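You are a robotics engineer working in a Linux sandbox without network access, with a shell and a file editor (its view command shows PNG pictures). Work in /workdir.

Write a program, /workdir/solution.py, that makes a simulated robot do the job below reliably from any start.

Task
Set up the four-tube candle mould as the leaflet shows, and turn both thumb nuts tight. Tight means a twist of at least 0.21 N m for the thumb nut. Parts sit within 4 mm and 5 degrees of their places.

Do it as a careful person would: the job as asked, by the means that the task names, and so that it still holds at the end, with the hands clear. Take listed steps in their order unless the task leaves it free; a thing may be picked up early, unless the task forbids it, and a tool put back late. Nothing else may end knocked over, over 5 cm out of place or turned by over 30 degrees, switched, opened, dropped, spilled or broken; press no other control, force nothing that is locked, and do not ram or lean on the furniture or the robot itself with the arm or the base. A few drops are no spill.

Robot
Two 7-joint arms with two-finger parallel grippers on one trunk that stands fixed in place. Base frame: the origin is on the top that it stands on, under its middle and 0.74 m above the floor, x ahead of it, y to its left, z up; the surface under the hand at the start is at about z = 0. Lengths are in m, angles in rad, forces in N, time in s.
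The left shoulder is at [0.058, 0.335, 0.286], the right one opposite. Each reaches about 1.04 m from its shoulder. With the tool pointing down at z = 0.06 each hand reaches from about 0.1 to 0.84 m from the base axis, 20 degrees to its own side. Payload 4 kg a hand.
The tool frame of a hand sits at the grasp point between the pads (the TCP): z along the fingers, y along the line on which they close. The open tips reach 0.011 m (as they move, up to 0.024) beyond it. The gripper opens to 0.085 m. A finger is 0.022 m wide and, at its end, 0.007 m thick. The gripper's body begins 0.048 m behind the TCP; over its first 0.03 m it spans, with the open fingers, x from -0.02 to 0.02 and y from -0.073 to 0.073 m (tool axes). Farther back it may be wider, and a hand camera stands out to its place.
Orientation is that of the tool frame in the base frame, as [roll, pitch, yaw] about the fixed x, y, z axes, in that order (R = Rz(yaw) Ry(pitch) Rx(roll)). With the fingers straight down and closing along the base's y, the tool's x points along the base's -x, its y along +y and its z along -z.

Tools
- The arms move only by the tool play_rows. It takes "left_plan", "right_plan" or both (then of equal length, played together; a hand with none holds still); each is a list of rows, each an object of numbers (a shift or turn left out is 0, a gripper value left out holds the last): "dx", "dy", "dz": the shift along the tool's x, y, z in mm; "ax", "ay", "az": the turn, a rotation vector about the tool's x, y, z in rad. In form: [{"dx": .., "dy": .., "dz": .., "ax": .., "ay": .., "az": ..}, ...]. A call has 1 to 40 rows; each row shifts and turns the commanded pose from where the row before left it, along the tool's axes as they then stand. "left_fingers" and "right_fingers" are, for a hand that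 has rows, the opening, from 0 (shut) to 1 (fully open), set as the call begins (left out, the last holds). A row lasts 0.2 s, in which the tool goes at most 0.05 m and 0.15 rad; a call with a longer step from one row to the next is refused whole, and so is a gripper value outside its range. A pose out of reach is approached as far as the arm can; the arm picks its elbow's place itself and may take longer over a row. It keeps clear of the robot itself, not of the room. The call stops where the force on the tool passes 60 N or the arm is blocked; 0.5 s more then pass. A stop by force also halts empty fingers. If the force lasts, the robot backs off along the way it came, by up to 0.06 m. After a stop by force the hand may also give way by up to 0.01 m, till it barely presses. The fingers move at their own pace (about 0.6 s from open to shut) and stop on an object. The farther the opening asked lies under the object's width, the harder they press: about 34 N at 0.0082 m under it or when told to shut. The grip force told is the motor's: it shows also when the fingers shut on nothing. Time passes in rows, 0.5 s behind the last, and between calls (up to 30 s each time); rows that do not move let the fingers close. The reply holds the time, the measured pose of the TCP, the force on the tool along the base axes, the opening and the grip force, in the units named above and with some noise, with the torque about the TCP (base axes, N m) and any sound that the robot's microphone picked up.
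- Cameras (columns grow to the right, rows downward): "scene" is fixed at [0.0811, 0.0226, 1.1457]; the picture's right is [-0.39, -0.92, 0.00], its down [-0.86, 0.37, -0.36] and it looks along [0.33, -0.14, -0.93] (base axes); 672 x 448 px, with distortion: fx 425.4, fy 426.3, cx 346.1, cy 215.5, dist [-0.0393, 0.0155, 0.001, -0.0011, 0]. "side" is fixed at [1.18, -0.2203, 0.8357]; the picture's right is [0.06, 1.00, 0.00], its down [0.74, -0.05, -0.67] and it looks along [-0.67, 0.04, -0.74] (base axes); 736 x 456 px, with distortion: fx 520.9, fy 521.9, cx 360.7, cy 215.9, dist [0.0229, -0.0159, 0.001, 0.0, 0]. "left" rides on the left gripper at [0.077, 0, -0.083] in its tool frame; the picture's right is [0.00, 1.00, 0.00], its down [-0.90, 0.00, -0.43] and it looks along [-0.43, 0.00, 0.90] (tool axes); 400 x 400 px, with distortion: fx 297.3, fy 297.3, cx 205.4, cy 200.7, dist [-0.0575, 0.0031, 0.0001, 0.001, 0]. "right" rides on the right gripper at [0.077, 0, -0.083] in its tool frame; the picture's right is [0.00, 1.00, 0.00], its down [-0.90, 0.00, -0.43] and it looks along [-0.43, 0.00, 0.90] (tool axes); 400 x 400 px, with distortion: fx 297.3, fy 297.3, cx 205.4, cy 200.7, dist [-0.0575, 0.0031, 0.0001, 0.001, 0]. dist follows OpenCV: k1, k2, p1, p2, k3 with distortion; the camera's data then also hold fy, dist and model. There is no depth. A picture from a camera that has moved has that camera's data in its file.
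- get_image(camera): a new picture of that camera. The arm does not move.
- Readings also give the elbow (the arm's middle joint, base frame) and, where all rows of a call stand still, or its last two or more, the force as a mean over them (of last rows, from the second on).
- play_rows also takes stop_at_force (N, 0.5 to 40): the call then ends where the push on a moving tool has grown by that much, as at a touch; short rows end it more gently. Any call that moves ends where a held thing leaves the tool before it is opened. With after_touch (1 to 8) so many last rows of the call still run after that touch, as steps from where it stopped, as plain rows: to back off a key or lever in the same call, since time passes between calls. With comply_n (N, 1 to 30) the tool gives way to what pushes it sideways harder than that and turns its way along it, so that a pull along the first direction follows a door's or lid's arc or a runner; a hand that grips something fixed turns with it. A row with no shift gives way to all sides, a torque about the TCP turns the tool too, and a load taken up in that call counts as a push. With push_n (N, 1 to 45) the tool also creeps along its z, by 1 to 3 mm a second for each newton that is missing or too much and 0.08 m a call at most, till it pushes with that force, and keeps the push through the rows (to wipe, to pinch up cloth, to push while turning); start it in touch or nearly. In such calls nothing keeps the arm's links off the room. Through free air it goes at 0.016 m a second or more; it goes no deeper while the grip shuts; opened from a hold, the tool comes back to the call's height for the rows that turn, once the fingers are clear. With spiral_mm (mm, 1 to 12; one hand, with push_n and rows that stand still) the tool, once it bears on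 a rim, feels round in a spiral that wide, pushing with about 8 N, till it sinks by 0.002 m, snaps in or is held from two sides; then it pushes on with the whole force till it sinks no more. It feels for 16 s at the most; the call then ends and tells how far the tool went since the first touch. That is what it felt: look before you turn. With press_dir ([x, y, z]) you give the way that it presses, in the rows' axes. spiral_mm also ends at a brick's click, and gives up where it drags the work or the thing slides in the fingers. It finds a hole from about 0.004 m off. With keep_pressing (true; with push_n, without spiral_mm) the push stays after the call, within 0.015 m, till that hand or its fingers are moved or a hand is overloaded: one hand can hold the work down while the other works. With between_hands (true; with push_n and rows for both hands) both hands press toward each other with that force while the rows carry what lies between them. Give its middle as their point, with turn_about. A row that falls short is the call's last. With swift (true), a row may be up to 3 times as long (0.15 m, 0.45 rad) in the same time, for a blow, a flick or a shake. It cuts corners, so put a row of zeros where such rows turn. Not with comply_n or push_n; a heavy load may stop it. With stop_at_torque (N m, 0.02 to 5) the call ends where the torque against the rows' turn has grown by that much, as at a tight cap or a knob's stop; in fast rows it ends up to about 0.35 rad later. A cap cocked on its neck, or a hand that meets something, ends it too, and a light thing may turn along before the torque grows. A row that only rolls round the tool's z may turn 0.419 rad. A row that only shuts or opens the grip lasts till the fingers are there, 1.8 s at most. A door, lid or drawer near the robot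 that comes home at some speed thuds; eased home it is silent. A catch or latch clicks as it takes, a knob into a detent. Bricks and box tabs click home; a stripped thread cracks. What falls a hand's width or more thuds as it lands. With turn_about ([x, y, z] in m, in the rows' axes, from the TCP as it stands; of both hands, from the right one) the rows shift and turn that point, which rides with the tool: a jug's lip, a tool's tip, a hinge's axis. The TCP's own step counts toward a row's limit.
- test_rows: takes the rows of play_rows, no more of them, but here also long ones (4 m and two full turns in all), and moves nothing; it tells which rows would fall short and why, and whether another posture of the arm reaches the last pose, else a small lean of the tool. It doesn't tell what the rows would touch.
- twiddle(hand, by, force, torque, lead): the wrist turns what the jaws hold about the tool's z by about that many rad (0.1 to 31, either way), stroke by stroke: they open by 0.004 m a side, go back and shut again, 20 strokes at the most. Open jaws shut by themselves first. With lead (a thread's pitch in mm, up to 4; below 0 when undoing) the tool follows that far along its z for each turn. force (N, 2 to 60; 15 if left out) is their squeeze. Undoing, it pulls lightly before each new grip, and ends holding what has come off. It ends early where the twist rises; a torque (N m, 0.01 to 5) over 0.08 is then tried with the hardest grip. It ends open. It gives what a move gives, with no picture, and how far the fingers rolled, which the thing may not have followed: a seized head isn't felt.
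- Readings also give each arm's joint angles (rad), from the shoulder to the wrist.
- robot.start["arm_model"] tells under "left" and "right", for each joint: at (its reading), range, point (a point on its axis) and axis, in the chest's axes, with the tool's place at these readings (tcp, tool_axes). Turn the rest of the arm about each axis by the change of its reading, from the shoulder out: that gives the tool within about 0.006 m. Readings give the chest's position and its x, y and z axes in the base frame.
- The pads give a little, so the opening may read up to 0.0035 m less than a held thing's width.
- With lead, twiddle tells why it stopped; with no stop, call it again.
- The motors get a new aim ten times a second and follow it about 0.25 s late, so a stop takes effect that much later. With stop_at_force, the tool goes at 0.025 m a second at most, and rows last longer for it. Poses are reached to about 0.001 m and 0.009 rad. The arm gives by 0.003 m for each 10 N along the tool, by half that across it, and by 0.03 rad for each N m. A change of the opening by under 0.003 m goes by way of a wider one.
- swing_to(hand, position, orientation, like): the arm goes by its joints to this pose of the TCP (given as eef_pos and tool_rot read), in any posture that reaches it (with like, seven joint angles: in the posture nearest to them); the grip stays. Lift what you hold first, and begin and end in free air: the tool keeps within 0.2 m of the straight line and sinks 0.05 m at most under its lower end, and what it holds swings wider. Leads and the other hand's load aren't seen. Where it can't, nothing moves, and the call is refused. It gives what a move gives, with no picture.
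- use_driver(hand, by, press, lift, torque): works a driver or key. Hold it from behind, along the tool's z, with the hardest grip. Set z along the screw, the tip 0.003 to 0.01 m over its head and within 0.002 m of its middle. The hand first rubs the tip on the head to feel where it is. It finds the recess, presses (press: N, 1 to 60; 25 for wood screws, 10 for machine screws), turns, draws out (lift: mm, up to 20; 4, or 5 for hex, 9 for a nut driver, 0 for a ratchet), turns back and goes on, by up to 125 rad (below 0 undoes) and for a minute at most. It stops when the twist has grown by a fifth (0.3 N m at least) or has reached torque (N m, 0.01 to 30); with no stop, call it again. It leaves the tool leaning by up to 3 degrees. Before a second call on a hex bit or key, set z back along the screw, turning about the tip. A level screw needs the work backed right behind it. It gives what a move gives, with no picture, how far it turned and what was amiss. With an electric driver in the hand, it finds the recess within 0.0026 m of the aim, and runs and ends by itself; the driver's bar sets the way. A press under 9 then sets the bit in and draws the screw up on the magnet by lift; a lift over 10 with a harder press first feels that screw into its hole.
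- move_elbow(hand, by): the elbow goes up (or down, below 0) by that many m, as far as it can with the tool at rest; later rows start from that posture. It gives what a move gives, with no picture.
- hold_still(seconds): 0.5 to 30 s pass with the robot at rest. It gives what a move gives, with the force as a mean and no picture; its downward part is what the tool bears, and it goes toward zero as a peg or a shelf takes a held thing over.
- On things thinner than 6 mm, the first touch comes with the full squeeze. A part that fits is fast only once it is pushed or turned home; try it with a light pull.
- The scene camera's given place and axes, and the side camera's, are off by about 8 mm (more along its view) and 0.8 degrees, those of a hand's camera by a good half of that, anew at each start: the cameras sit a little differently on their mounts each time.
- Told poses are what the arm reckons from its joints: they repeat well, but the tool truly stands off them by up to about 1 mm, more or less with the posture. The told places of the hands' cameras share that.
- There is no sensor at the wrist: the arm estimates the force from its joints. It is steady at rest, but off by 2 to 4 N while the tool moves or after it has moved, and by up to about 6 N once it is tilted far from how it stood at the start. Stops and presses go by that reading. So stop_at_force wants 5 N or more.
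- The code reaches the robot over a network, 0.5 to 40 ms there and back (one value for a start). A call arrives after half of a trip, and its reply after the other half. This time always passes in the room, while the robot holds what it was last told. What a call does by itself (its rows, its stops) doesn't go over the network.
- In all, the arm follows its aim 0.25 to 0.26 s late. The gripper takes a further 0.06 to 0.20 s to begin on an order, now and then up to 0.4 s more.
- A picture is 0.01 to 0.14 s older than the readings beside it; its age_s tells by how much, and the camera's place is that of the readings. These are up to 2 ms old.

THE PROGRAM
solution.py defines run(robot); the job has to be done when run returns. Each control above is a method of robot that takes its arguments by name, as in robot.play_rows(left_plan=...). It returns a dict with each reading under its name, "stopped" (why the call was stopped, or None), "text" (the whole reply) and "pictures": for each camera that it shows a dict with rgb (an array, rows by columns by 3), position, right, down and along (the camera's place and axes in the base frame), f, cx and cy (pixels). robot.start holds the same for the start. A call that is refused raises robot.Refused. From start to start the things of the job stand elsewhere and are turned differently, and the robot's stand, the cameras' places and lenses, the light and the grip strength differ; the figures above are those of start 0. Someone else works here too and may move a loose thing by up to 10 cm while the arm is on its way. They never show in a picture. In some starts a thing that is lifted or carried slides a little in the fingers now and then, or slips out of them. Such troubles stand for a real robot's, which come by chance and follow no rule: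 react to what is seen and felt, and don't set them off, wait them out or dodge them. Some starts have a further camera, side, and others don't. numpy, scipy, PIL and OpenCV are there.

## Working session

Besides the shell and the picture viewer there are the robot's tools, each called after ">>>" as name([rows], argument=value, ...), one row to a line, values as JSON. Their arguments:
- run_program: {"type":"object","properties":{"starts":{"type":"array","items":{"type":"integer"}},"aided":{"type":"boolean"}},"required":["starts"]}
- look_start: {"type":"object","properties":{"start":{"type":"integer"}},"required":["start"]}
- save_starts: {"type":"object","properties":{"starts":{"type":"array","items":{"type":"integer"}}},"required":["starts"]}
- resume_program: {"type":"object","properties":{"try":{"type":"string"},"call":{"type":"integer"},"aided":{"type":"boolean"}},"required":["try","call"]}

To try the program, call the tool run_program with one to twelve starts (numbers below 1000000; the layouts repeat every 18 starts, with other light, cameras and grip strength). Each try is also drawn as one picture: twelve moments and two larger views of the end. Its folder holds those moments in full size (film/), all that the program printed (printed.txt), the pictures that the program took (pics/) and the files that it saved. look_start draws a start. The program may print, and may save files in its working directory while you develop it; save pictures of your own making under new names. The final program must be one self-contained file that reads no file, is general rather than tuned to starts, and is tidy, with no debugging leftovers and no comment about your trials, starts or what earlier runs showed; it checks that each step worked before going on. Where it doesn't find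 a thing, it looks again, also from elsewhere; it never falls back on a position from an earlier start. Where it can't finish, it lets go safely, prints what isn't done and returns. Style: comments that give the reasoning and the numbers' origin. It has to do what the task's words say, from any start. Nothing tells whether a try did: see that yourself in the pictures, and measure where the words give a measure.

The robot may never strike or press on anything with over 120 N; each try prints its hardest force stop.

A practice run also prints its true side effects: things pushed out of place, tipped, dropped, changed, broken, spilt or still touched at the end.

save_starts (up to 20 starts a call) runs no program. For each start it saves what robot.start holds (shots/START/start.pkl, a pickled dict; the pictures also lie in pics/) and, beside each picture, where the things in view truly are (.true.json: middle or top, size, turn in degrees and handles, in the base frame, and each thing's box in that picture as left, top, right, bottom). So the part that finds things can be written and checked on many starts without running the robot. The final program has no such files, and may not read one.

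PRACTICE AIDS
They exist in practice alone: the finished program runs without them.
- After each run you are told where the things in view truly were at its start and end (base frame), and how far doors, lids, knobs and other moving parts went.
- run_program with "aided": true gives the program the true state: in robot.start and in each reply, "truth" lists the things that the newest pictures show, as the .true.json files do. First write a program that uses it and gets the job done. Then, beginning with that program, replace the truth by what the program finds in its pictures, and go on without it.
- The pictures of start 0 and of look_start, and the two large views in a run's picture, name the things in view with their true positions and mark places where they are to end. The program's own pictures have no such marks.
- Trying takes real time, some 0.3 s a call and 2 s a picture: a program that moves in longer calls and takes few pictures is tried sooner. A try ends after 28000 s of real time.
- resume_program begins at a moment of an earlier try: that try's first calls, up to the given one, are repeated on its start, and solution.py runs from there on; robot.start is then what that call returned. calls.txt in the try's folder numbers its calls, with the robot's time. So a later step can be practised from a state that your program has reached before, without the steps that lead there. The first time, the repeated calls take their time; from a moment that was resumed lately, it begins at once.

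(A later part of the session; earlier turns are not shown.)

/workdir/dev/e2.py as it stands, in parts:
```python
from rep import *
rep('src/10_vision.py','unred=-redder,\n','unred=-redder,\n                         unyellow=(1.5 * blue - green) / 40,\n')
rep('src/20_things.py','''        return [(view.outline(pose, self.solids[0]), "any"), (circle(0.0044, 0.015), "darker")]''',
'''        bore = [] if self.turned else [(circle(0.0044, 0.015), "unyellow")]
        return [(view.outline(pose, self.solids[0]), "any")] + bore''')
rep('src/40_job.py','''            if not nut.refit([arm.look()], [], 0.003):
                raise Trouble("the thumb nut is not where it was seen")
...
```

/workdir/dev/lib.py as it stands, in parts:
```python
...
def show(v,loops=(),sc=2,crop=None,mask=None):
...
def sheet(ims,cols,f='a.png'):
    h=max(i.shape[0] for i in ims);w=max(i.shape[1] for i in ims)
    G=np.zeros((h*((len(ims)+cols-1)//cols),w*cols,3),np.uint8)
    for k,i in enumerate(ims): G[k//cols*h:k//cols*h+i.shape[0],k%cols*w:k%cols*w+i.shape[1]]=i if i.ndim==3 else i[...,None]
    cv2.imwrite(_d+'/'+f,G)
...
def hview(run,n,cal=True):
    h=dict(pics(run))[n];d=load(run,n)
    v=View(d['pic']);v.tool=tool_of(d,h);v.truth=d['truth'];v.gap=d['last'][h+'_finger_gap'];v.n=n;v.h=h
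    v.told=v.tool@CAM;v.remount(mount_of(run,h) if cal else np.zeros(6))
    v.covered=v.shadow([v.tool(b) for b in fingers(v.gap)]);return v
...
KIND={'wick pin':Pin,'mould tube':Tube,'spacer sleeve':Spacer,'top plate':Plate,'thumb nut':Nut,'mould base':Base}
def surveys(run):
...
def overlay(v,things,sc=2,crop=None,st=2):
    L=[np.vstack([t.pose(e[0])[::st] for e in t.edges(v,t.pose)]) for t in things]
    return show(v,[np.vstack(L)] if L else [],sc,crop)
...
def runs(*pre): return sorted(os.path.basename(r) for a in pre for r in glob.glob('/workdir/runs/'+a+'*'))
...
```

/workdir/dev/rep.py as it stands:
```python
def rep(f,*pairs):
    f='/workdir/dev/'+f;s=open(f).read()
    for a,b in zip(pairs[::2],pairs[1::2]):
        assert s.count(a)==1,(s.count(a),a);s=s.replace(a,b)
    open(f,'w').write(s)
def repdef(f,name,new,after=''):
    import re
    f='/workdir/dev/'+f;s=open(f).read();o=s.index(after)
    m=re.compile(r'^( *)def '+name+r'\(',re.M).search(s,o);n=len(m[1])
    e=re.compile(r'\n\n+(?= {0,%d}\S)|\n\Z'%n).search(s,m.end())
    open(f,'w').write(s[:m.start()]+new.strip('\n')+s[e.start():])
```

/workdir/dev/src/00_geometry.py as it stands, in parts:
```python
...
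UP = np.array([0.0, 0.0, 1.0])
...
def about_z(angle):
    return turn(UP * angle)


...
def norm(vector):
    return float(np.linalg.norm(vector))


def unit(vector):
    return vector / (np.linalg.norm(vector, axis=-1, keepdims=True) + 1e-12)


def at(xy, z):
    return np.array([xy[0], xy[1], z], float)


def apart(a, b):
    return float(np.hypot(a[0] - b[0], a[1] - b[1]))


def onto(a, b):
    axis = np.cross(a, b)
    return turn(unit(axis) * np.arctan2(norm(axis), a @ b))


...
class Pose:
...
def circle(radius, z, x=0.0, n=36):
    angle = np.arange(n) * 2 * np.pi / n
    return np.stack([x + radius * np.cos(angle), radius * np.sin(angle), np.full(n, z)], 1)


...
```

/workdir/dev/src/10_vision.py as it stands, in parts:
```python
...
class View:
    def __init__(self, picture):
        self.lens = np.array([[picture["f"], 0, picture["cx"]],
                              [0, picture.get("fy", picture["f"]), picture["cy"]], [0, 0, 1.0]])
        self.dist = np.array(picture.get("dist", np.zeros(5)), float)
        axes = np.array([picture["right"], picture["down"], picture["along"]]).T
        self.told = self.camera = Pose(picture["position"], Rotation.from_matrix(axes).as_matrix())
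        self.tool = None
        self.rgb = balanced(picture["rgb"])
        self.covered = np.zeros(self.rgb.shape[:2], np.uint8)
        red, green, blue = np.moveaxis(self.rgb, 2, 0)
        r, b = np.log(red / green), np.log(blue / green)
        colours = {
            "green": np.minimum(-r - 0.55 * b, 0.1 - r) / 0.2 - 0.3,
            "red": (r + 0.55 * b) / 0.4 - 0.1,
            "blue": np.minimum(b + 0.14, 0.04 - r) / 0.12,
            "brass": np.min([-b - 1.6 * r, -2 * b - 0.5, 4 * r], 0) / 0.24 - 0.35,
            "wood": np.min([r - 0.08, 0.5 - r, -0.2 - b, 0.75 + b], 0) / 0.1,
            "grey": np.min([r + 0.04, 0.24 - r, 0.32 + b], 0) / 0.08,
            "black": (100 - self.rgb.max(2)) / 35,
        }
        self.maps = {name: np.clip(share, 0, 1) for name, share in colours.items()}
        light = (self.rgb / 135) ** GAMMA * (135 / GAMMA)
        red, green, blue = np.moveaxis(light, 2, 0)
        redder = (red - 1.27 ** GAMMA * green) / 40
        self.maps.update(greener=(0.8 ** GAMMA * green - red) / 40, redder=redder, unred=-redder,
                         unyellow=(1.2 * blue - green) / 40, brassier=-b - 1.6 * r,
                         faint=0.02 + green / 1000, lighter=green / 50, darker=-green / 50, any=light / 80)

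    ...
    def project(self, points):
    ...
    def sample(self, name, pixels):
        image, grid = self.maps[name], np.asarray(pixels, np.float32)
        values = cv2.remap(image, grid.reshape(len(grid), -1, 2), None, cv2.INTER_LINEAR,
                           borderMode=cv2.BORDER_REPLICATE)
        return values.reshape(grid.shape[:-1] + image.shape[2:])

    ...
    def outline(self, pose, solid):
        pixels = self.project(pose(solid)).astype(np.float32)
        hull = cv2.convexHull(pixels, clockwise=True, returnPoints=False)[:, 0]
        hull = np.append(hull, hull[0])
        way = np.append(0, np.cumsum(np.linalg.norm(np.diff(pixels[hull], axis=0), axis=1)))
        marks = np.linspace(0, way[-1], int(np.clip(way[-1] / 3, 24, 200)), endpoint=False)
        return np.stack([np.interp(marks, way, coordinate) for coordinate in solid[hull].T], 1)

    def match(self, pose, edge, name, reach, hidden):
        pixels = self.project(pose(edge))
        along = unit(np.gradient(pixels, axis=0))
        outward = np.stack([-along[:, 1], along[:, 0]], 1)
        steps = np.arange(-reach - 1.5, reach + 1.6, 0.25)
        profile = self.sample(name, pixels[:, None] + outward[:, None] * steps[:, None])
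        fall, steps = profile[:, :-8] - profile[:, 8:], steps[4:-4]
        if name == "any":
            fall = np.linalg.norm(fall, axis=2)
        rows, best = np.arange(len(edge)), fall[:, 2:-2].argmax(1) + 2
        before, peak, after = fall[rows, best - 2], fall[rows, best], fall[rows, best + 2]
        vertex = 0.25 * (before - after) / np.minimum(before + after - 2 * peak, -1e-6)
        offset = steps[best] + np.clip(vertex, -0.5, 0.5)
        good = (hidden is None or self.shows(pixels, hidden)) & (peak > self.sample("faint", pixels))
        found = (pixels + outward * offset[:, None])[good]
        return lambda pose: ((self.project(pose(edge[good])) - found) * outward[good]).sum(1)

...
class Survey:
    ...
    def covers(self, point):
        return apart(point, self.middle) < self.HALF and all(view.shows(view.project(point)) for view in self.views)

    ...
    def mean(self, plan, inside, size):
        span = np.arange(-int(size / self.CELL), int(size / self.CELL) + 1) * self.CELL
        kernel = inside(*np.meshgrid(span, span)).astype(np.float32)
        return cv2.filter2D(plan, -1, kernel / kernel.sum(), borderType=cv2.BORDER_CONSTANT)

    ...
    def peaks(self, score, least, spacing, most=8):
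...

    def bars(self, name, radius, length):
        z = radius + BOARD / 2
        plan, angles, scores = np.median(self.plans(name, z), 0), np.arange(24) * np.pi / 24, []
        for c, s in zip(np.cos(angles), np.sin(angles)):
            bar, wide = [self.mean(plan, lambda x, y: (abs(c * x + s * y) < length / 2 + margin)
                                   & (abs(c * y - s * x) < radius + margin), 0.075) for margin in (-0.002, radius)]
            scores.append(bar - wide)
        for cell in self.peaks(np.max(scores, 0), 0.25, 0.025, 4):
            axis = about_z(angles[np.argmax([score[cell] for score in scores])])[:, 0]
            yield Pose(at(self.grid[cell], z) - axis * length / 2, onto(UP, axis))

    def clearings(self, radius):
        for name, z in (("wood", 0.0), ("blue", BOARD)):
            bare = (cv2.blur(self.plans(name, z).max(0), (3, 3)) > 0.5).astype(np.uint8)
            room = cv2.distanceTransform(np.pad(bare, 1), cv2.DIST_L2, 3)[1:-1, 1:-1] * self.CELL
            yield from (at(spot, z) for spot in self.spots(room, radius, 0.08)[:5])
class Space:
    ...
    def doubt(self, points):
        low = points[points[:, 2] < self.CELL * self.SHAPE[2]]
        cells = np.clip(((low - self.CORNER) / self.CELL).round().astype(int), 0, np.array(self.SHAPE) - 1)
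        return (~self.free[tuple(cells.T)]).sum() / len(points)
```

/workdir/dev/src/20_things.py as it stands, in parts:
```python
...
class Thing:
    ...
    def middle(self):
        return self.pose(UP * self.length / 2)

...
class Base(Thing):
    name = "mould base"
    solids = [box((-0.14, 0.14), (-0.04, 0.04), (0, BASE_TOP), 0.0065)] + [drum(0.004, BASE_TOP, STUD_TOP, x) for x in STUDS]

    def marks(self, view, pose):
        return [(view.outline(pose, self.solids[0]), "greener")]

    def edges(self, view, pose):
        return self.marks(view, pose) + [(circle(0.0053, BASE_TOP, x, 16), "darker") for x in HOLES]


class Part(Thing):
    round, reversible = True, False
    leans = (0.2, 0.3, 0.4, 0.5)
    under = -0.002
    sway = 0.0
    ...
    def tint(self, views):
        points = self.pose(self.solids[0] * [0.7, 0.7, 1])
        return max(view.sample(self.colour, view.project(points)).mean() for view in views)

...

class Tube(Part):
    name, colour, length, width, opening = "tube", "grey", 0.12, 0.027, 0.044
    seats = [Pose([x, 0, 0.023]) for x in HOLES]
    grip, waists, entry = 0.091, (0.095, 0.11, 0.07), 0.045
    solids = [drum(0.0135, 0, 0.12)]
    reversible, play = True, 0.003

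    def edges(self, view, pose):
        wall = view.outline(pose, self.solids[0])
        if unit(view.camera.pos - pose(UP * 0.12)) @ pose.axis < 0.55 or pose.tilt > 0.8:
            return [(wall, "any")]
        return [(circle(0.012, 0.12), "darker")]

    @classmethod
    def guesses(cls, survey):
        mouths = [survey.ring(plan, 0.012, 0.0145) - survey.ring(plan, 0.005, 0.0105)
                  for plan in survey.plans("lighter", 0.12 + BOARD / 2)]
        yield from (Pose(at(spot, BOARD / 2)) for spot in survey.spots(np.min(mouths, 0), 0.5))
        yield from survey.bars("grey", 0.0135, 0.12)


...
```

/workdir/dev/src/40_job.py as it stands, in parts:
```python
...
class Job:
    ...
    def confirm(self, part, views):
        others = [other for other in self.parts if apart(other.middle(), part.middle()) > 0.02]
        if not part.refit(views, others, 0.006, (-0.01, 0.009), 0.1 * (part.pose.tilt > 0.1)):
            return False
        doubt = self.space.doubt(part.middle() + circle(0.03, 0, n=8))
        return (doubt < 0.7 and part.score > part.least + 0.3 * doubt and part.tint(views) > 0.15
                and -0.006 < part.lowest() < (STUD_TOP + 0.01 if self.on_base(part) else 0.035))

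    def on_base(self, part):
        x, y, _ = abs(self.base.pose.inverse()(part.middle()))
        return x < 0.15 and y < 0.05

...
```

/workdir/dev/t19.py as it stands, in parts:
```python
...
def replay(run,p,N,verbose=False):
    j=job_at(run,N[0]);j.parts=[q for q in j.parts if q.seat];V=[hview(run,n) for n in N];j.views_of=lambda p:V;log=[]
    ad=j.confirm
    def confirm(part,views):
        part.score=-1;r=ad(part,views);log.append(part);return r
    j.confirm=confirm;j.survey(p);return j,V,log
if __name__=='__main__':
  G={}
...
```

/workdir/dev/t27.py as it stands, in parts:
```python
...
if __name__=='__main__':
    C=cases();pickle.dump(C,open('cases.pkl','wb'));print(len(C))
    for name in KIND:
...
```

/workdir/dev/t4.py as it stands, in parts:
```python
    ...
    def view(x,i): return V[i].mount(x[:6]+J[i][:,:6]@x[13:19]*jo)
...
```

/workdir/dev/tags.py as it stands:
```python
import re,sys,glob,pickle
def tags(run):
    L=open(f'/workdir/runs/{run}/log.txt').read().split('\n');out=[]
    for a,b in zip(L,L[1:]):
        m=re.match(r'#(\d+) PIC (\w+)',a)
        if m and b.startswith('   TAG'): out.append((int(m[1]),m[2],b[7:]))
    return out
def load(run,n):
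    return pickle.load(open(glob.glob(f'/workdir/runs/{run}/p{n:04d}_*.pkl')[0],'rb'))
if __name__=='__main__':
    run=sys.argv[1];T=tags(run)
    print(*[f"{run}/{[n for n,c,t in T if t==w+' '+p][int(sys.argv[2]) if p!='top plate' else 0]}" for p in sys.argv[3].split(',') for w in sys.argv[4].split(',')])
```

```bash
cd /workdir/dev; export OMP_NUM_THREADS=1; cat > t28.py <<'E'
# t28.py name [maxcount] : replay the surveys with fallen things
from lib import *
from t19 import replay
from multiprocessing import Pool
C=[c for c in pickle.load(open('cases.pkl','rb')) if sys.argv[1] in c[3]['name'] and c[4]<=int((sys.argv+[1])[2]) and not(c[3]['tilt']>175 and c[3]['centre'][2]>.05)]
def one(c):
    run,p,N,t,_=c;j,V,log=replay(run,p,N);K=KIND[t['name']];c=np.array(t['centre'])
    if not j.ground.covers(c): return None
    P=[q for q in j.parts if type(q) is K and norm(q.middle()-c)<.045 and not(q.seat and t['tilt']>10)];L=[q for q in log if type(q) is K and norm(q.middle()-c)<.06]
    q=max(P or L,key=lambda q:getattr(q,'score',0),default=None);s=f"{run[1:3]}/{run[9:]}/{N[0]} t{t['tilt']} ";good=False
    if q:
        dt=np.degrees(q.pose.tilt)-t['tilt']
        if q.reversible: dt=min(dt,180-np.degrees(q.pose.tilt)-t['tilt'],key=abs)
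        e=q.middle()-c;al=e@q.pose.axis;ac=norm(e-al*q.pose.axis);good=bool(P) and ac<.003 and abs(al)<.005 and abs(dt)<3+5*(K is Nut)
        s+='%s q%.2f ac%.0f al%.0f dt%.0f'%('' if P else 'REJ',getattr(q,'score',0),ac*1e3,al*1e3,dt)
    ims=[]
    for v in V:
        r=int(max(.03,K.length*.7,.16*(K is Plate))*297/norm(v.camera.pos-c));ims.append(overlay(v,[q] if q else [],170/(2*r+1),(v.project(c),r),3)[:169,:169])
    im=np.hstack(ims);cv2.putText(im,s,(3,14),0,.5,(255,255,255),1);return good,s,im,getattr(q,'score',0)
if __name__=='__main__':
    R=[r for r in Pool(2).map(one,C) if r];print(sum(r[0] for r in R),'of',len(R),'q',np.round(sorted(r[3] for r in R if r[0]),2)[:10]);print('; '.join(r[1] for r in R if not r[0]))
    R.sort(key=lambda r:r[0]);sheet([r[2] for r in R[:15]],3)
E
python3 t28.py tube 1
```

```text
2 of 21 q [0.62 0.67]
17/198/223 t90  q0.54 ac6 al-2 dt-2; 18/208/171 t90 ; 19/201/367 t95 ; 19/205/223 t90  q0.54 ac8 al-22 dt-10; 20/200/289 t90  q0.60 ac3 al1 dt0; 20/202/143 t90  q0.59 ac10 al-2 dt2; 20/202/213 t90  q0.53 ac3 al1 dt0; 20/202/255 t90  q0.46 ac5 al1 dt-0; 20/202/276 t90  q0.46 ac5 al3 dt-6; 20/202/328 t66  q0.60 ac4 al1 dt7; 20/202/328 t4  q0.00 ac3 al-1 dt-4; 20/202/349 t67 ; 20/203/303 t90  q0.46 ac7 al1 dt0; 20/203/357 t90  q0.53 ac12 al-3 dt6; 20/205/228 t90 REJ q0.56 ac16 al-2 dt15; 20/209/134 t90  q0.63 ac10 al-0 dt-1; 20/210/247 t90 REJ q0.57 ac15 al-2 dt-3; 20/211/297 t85 ; 20/211/364 t90 
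```

View /workdir/dev/a.png

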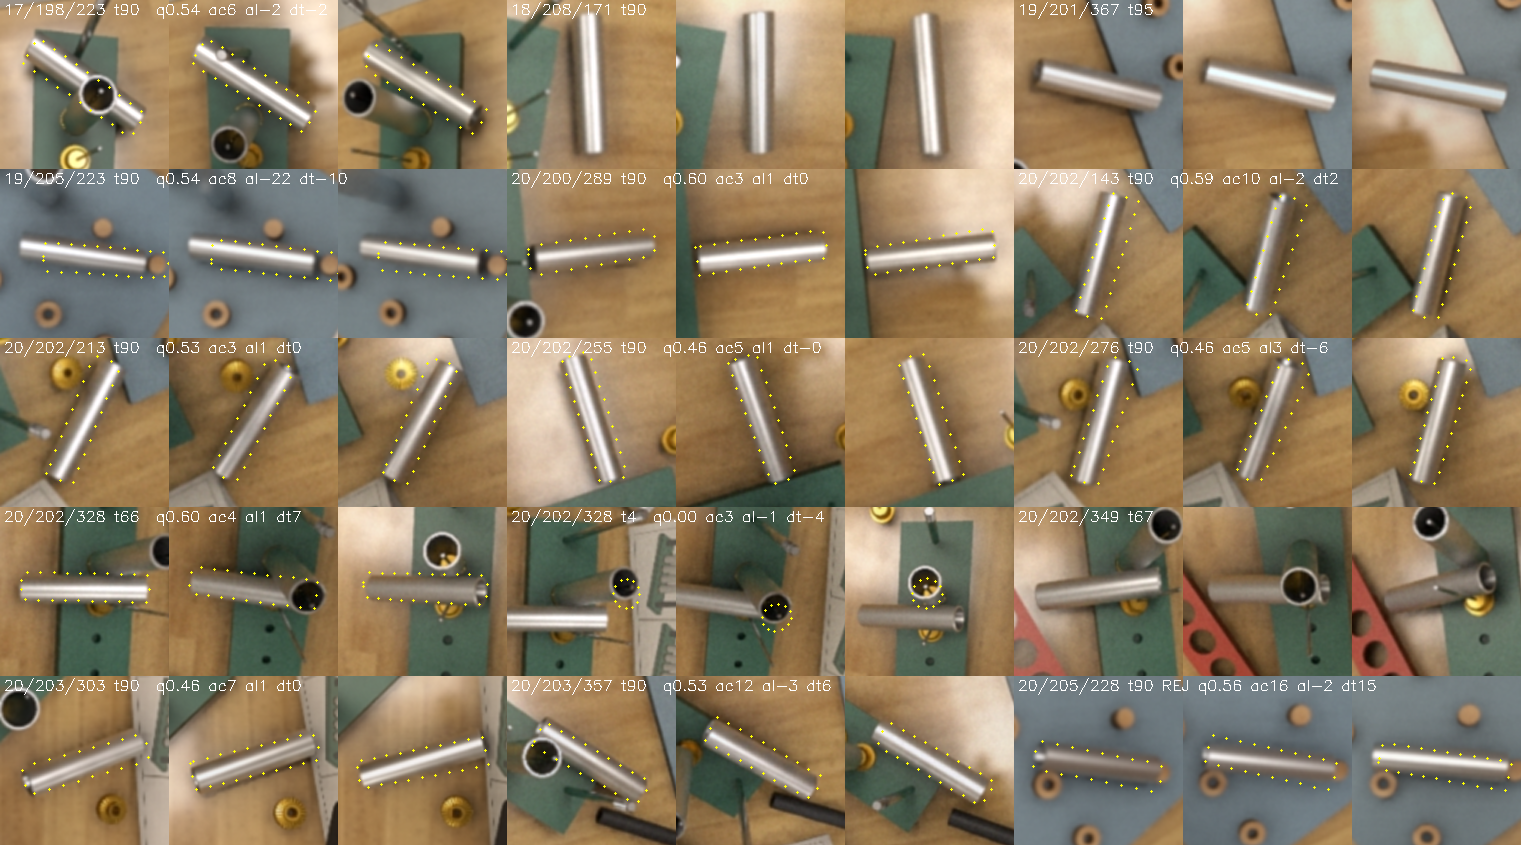

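```bash
cd /workdir/dev; export OMP_NUM_THREADS=1; cat > t29.py <<'E'
from lib import *
C=[c for c in pickle.load(open('cases.pkl','rb')) if 'tube' in c[3]['name'] and c[4]==1 and 50<c[3]['tilt']<120]
ims=[]
for c in [C[i] for i in (0,1,2,3,6,10,12,14,18,19)]:
    run,p,N,t,_=c;c=np.array(t['centre']);row=[]
    for n in N:
        v=hview(run,n);r=int(.085*297/norm(v.camera.pos-c));R,G,B=np.moveaxis(v.rgb,2,0);rr,b=np.log(R/G),np.log(B/G)
        v.rgb=np.stack([128+(rr-.05)*400,128+0*b,128+(b+.05)*300],2)
        row.append(show(v,[],170/(2*r+1),(v.project(c),r))[:169,:169])
        u=v.project(c+UP*.005).round().astype(int).clip(0,399);print('%.2f,%.2f'%(rr[u[1],u[0]],b[u[1],u[0]]),end=' ')
    print('|',end=' ');ims.append(np.hstack(row))
sheet(ims[:9],3)
E
python3 t29.py
```

```text
0.02,-0.01 0.02,-0.00 0.04,-0.06 | 0.02,0.00 0.01,0.01 0.03,-0.01 | 0.02,-0.02 -0.06,0.01 -0.06,0.01 | 0.00,0.01 -0.01,-0.01 0.01,-0.02 | 0.02,0.00 0.04,-0.05 0.05,-0.05 | 0.03,-0.03 0.04,-0.06 0.07,-0.08 | 0.05,-0.04 0.04,-0.04 0.02,-0.01 | 0.07,-0.05 0.04,-0.03 0.00,-0.02 | -0.00,0.01 0.01,-0.00 0.02,-0.02 | 0.01,-0.01 0.01,-0.01 0.01,-0.02 | 
```

View /workdir/dev/a.png

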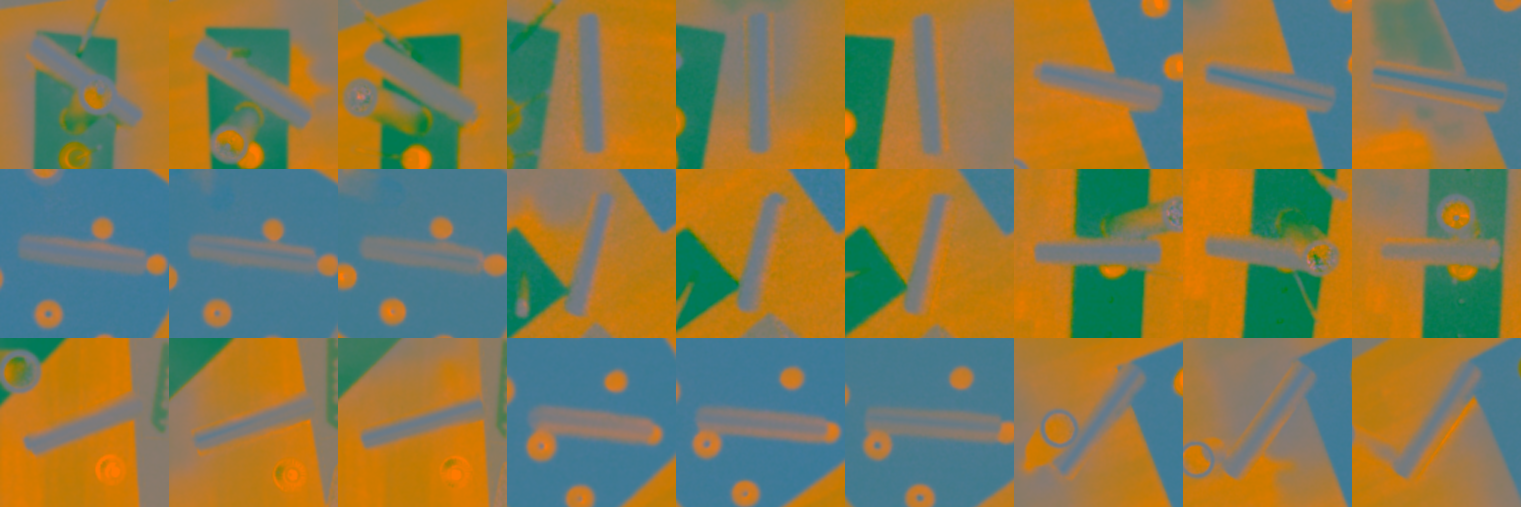

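```bash
cd /workdir/dev; export OMP_NUM_THREADS=1; python3 - <<'E'
from rep import *
rep('src/10_vision.py','brassier=-b - 1.6 * r,','brassier=-b - 1.6 * r,\n                         greyer=-4 * np.clip(np.hypot(r - 0.04, b + 0.04), 0.06, 0.4),')
repdef('src/10_vision.py','bars','''
    def bars(self, name, radius, length):
        for z in (0.02, 0.04):
            plans = np.array([view.sample(name, view.project(self.grid + UP * z)) for view in self.views])
            plan, angles, scores = plans.mean(0), np.arange(24) * np.pi / 24, []
            for c, s in zip(np.cos(angles), np.sin(angles)):
                left, bar, right = [self.mean(plan, lambda x, y: (abs(c * x + s * y) < length / 2)
                                              & (abs(c * y - s * x - side * radius) < 0.007), 0.075) for side in (-2, 0, 2)]
                beyond = self.mean(plan, lambda x, y: (abs(abs(c * x + s * y) - length / 2 - 0.008) < 0.006)
                                   & (abs(c * y - s * x) < 0.007), 0.075)
                scores.append(bar - 0.75 * np.maximum(left, right) - 0.25 * beyond)
            for cell in self.peaks(np.max(scores, 0), 0.15, 0.04, 5):
                axis = about_z(angles[np.argmax([score[cell] for score in scores])])[:, 0]
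                yield Pose(at(self.grid[cell], z - 0.004) - axis * length / 2, onto(UP, axis))
''')
repdef('src/20_things.py','edges','''
    def edges(self, view, pose):
        if pose.tilt > 0.6:
            return [(view.outline(pose, self.solids[0] * [0.8, 0.8, 1] + pose.rot[2] * 0.003), "greyer")]
        if unit(view.camera.pos - pose(UP * 0.12)) @ pose.axis < 0.55:
            return [(view.outline(pose, self.solids[0]), "any")]
        return [(circle(0.012, 0.12), "darker")]
''','class Tube')
rep('src/20_things.py','survey.bars("grey", 0.0135, 0.12)','survey.bars("greyer", 0.011, 0.12)')
E
python3 t28.py tube 3; python3 t28.py spacer 3
```

```text
16 of 47 q [0.55 0.59 0.61 0.61 0.62 0.64 0.67 0.72 0.77 0.78]
17/198/223 t90  q0.66 ac3 al-0 dt-2; 18/208/171 t90  q0.64 ac4 al-1 dt1; 18/208/253 t90  q0.75 ac5 al-1 dt0; 19/201/382 t95  q0.80 ac3 al-1 dt2; 19/205/223 t90 REJ q0.14 ac7 al-3 dt-0; 19/205/321 t90 REJ q0.07 ac13 al0 dt-0; 19/205/342 t90 REJ q0.07 ac13 al-0 dt-0; 20/200/289 t90  q0.75 ac5 al2 dt-2; 20/202/213 t90  q0.68 ac5 al1 dt1; 20/202/255 t90  q0.70 ac3 al1 dt1; 20/202/255 t90  q0.75 ac5 al1 dt3; 20/202/276 t90 REJ q0.42 ac2 al0 dt-0; 20/202/297 t90  q0.47 ac4 al1 dt1; 20/202/328 t4  q0.00 ac3 al-1 dt-4; 20/202/349 t67  q0.53 ac2 al-1 dt8; 20/202/355 t67  q0.60 ac2 al-1 dt7; 20/203/303 t90  q0.77 ac4 al2 dt-1; 20/203/378 t90  q0.75 ac5 al0 dt1; 20/203/384 t90  q0.72 ac4 al0 dt-2; 20/205/228 t90 REJ q0.01 ac14 al6 dt-0; 20/209/134 t90 REJ q0.22 ac6 al3 dt-0; 20/209/155 t90 REJ q0.20 ac6 al0 dt-0; 20/209/276 t90 REJ q0.13 ac14 al2 dt-0; 20/209/346 t90  q0.93 ac3 al0 dt1; 20/210/247 t90  q0.85 ac4 al0 dt1; 20/210/333 t90  q0.71 ac6 al0 dt1; 20/210/339 t90  q0.63 ac4 al-0 dt3; 20/211/297 t85  q0.63 ac4 al-1 dt0; 20/211/364 t85  q0.49 ac5 al-38 dt-6; 20/211/364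 t90  q0.57 ac4 al1 dt-1; 20/211/390 t90  q0.70 ac5 al1 dt0
16 of 19 q [0.74 0.86 0.87 0.88 0.88 0.89 0.89 0.91 0.93 0.95]
20/200/312 t90  q0.72 ac2 al0 dt-3; 20/202/328 t90  q0.97 ac3 al1 dt0; 20/209/228 t111 REJ q0.58 ac2 al-2 dt-1
```

```bash
cd /workdir/dev; export OMP_NUM_THREADS=1; python3 - <<'E'
from rep import *
rep('t28.py',"'%s q%.2f ac%.0f al%.0f dt%.0f'%('' if P else 'REJ',getattr(q,'score',0),ac*1e3,al*1e3,dt)","'%s q%.2f ac%.0f z%.0f al%.0f dt%.0f'%('' if P else 'REJ',getattr(q,'score',0),ac*1e3,e[2]*1e3,al*1e3,dt)","ac<.003","ac<.004",
"R.sort(key=lambda r:r[0])","R.sort(key=lambda r:(r[0],r[3]))","im,getattr(q,'score',0)","im,getattr(q,'score',0),(e[2]*1e3 if q and P else np.nan)",
"'of',len(R),","'of',len(R),'z',np.nanpercentile([r[4] for r in R],[10,50,90]),"," and c[4]<="," and c[3]['tilt']>5 and c[4]<=")
E
python3 t28.py tube 3 | cut -c1-900
```

```text
25 of 46 z [-2.62  2.09  4.37] q [0.47 0.55 0.59 0.61 0.61 0.62 0.63 0.64 0.64 0.66]
18/208/253 t90  q0.75 ac5 z4 al-1 dt0; 19/205/223 t90 REJ q0.14 ac7 z-7 al-3 dt-0; 19/205/321 t90 REJ q0.07 ac13 z13 al0 dt-0; 19/205/342 t90 REJ q0.07 ac13 z13 al-0 dt-0; 20/200/289 t90  q0.75 ac5 z5 al2 dt-2; 20/202/213 t90  q0.68 ac5 z4 al1 dt1; 20/202/255 t90  q0.75 ac5 z5 al1 dt3; 20/202/276 t90 REJ q0.42 ac2 z2 al0 dt-0; 20/202/349 t67  q0.53 ac2 z-1 al-1 dt8; 20/202/355 t67  q0.60 ac2 z-1 al-1 dt7; 20/203/378 t90  q0.75 ac5 z-4 al0 dt1; 20/203/384 t90  q0.72 ac4 z-4 al0 dt-2; 20/205/228 t90 REJ q0.01 ac14 z14 al6 dt-0; 20/209/134 t90 REJ q0.22 ac6 z-6 al3 dt-0; 20/209/155 t90 REJ q0.20 ac6 z-6 al0 dt-0; 20/209/276 t90 REJ q0.13 ac14 z14 al2 dt-0; 20/210/333 t90  q0.71 ac6 z6 al0 dt1; 20/210/339 t90  q0.63 ac4 z4 al-0 dt3; 20/211/364 t85  q0.49 ac5 z2 al-38 dt-6; 20/211/364 t90  q0.57 ac4 z4 al1 dt-1; 20/211/390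 t90  q0.70 ac5 z5 al1 dt0
```

View /workdir/dev/a.png

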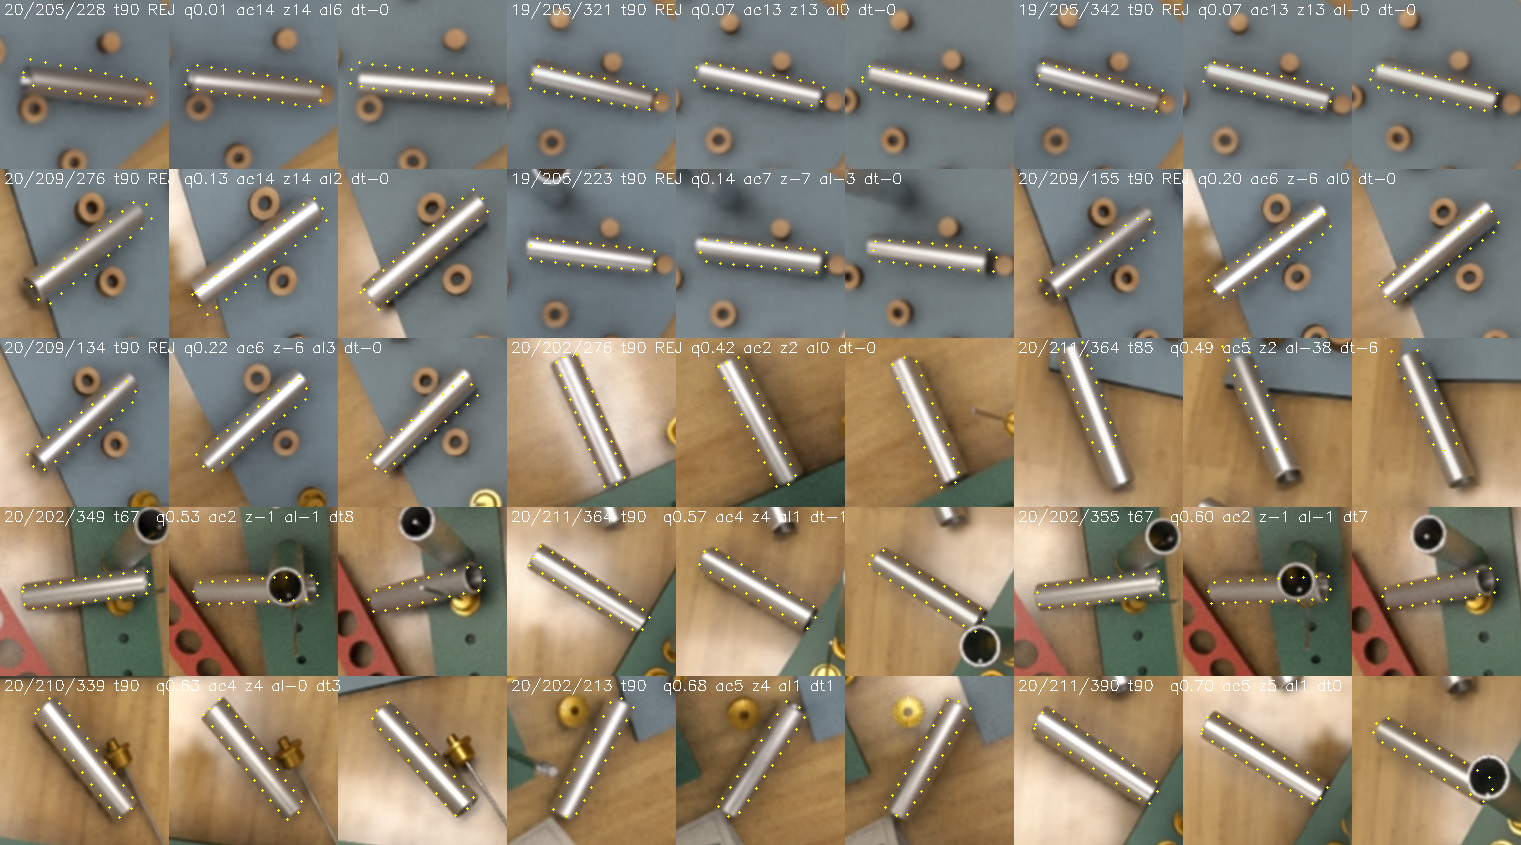

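```bash
cd /workdir/dev; export OMP_NUM_THREADS=1; python3 - <<'E'
from rep import *
rep('src/10_vision.py','0.06, 0.4),','0.06, 0.3), hue=4 * np.dstack([r, b]),',
'''        if name == "any":
            fall =''','''        if fall.ndim == 3:
            fall =''','''        if name == "any":
            across,''','''        if across.ndim == 3:
            across,''')
rep('src/20_things.py','pose.rot[2] * 0.003), "greyer")','pose.rot[2] * 0.005), "hue")')
rep('src/40_job.py','0.1 * (part.pose.tilt > 0.1)','0.2 * (part.pose.tilt > 0.1)')
E
python3 t28.py tube 3 | cut -c1-900; cat > t30.py <<'E'
# false things and misses over all surveys
from lib import *
from t19 import replay
from multiprocessing import Pool
def one(a):
    run,p,N=a;j,V,log=replay(run,p,N);T=[t for t in {(t['name'],*t['centre']):t for v in V for t in v.truth or []}.values() if t['name'] in KIND and t['name']!='mould base'];out=[];tag=f'{run[1:3]}/{run[9:]}/{N[0]}'
    for q in j.parts:
        if q in log and not any(KIND[t['name']] is type(q) and norm(q.middle()-t['centre'])<.015 for t in T):
            out.append(('FALSE '+q.name,'%s %s t%.0f q%.2f c%.2f d%.1f'%(tag,np.round(q.middle()*1e3).astype(int).tolist(),np.degrees(q.pose.tilt),q.score,q.tint(V),j.space.doubt(q.middle()+circle(.03,0,n=8)))))
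    for t in T:
        if apart(t['centre'],p)<.18 and j.ground.covers(np.array(t['centre'])) and not any(KIND[t['name']] is type(q) and norm(q.middle()-t['centre'])<.015 for q in j.parts) and (t['tilt']>3 or not j.on_base(Thing(Pose(t['centre'])))):
            out.append(('MISS '+t['name'],'%s t%d q%.2f'%(tag,t['tilt'],max([q.score for q in log if KIND[t['name']] is type(q) and norm(q.middle()-t['centre'])<.03],default=-1))))
    return out
if __name__=='__main__':
    A=[]
    for run in runs(*sys.argv[1:]):
        seen={}
        for p,N in surveys(run):
            k=tuple(np.round(p[:2]*50));seen[k]=seen.get(k,0)+1
            if seen[k]<3: A.append((run,p,N))
    G={}
    for o in Pool(2).map(one,A):
        for k,s in o: G.setdefault(k,[]).append(s)
    print(len(A),'surveys')
    for k,g in sorted(G.items()): print(k,len(g),'; '.join(g[::1+len(g)//7]))
E
time python3 t30.py 020 019_start20[15]
```

```text
25 of 46 z [-5.22 -0.98  3.1 ] q [0.6  0.62 0.63 0.64 0.67 0.67 0.68 0.68 0.7  0.71]
17/198/223 t90  q0.75 ac2 z-1 al0 dt-4; 17/198/256 t90  q0.73 ac3 z-2 al-0 dt3; 19/201/382 t95  q0.82 ac6 z7 al-2 dt7; 19/201/397 t95  q0.73 ac2 z-1 al1 dt4; 20/200/233 t90  q0.88 ac5 z-5 al0 dt0; 20/202/213 t90  q0.76 ac7 z5 al1 dt-4; 20/202/255 t90  q0.79 ac5 z3 al0 dt-3; 20/202/276 t90  q0.87 ac6 z6 al-0 dt2; 20/202/297 t90  q0.71 ac4 z-2 al0 dt2; 20/202/328 t66  q0.69 ac5 z-5 al3 dt-2; 20/202/349 t67  q0.72 ac3 z-2 al0 dt3; 20/202/355 t67  q0.71 ac4 z3 al-2 dt5; 20/203/357 t90  q0.74 ac6 z-6 al1 dt1; 20/203/378 t90 REJ q0.75 ac7 z-7 al0 dt0; 20/203/384 t90  q0.72 ac7 z-7 al-1 dt-2; 20/209/250 t90 REJ q0.85 ac8 z-8 al-1 dt-1; 20/209/298 t90  q0.51 ac6 z-5 al35 dt-1; 20/209/346 t90 REJ q0.91 ac7 z-7 al-1 dt-2; 20/210/247 t90  q0.85 ac4 z2 al0 dt1; 20/211/297 t85  q0.67 ac6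 z-6 al0 dt1; 20/211/364 t85  q0.55 ac5 z-6 al-42 dt3
129 surveys
FALSE spacer sleeve 1 19/205/489 [501, 62, 58] t0 q0.96 c0.95 d0.0
FALSE thumb nut 2 19/201/451 [409, 324, 7] t0 q0.77 c1.00 d0.2; 19/205/489 [321, 60, 9] t0 q0.72 c1.00 d0.0
FALSE top plate 4 19/201/451 [298, 169, 31] t0 q0.96 c0.77 d0.0; 19/205/489 [311, 213, 32] t0 q0.91 c0.80 d0.0; 20/210/333 [441, 57, 25] t0 q0.98 c0.77 d0.0; 20/210/339 [441, 57, 25] t0 q0.97 c0.77 d0.0
FALSE tube 83 19/201/34 [379, 196, 17] t88 q0.72 c0.31 d0.0; 20/199/31 [324, 38, 24] t88 q0.49 c0.19 d0.0; 20/200/312 [354, -18, 18] t91 q0.52 c0.74 d0.0; 20/203/303 [377, -52, 15] t95 q0.48 c0.96 d0.0; 20/206/144 [363, 151, 24] t91 q0.58 c0.36 d0.0; 20/208/207 [304, 142, 27] t92 q0.49 c0.31 d0.0; 20/210/33 [316, 142, 28] t91 q0.46 c0.25 d0.0
FALSE wick pin 7 20/200/289 [473, -46, 20] t90 q0.62 c0.94 d0.0; 20/200/318 [471, -44, 19] t90 q0.59 c0.80 d0.0; 20/210/226 [164, 38, 10] t93 q0.46 c0.98 d0.0; 20/211/364 [552, -32, 32] t101 q0.62 c0.44 d0.0
MISS mould tube 4 20/203/378 t90 q0.75; 20/209/298 t90 q0.80; 20/209/346 t90 q0.91; 20/211/364 t85 q0.73
MISS spacer sleeve 2 20/200/212 t0 q0.43; 20/209/228 t111 q0.51
MISS thumb nut 6 20/200/268 t180 q0.43; 20/200/289 t180 q0.34; 20/200/312 t180 q0.12; 20/200/318 t180 q0.20; 20/210/333 t180 q-1.00; 20/210/339 t180 q-1.00
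MISS top plate 4 20/203/378 t99 q0.00; 20/203/384 t99 q-1.00; 20/210/333 t179 q0.98; 20/210/339 t179 q0.97
MISS wick pin 3 19/201/213 t0 q0.56; 20/208/114 t87 q0.44; 20/210/268 t96 q0.49
real	3m23.857s
user	6m12.198s
sys	0m2.486s
```

```bash
cd /workdir/dev; export OMP_NUM_THREADS=1; sed -i 's/170\/(2\*r+1),(v.project(c),r),3)\[:169,:169\]/S\/(2*r+1),(v.project(c),r),3)[:S-1,:S-1]/; s/^def one/S=int(os.environ.get("S",170))\ndef one/; s/R\[:15\]\],3)/R[:15 if S<200 else 8]],3 if S<200 else 2)/' t28.py; S=250 python3 t28.py pin 3
```

```text
2 of 7 z [-3.62  1.97  4.73] q [0.54 0.56]
20/208/114 t87 REJ q0.44 ac3 z3 al1 dt1; 20/208/163 t87  q0.45 ac6 z5 al3 dt11; 20/208/170 t87  q0.49 ac5 z-5 al-0 dt8; 20/210/268 t96 REJ q0.49 ac3 z-2 al1 dt-5; 20/210/333 t96  q0.53 ac4 z4 al-0 dt0
```

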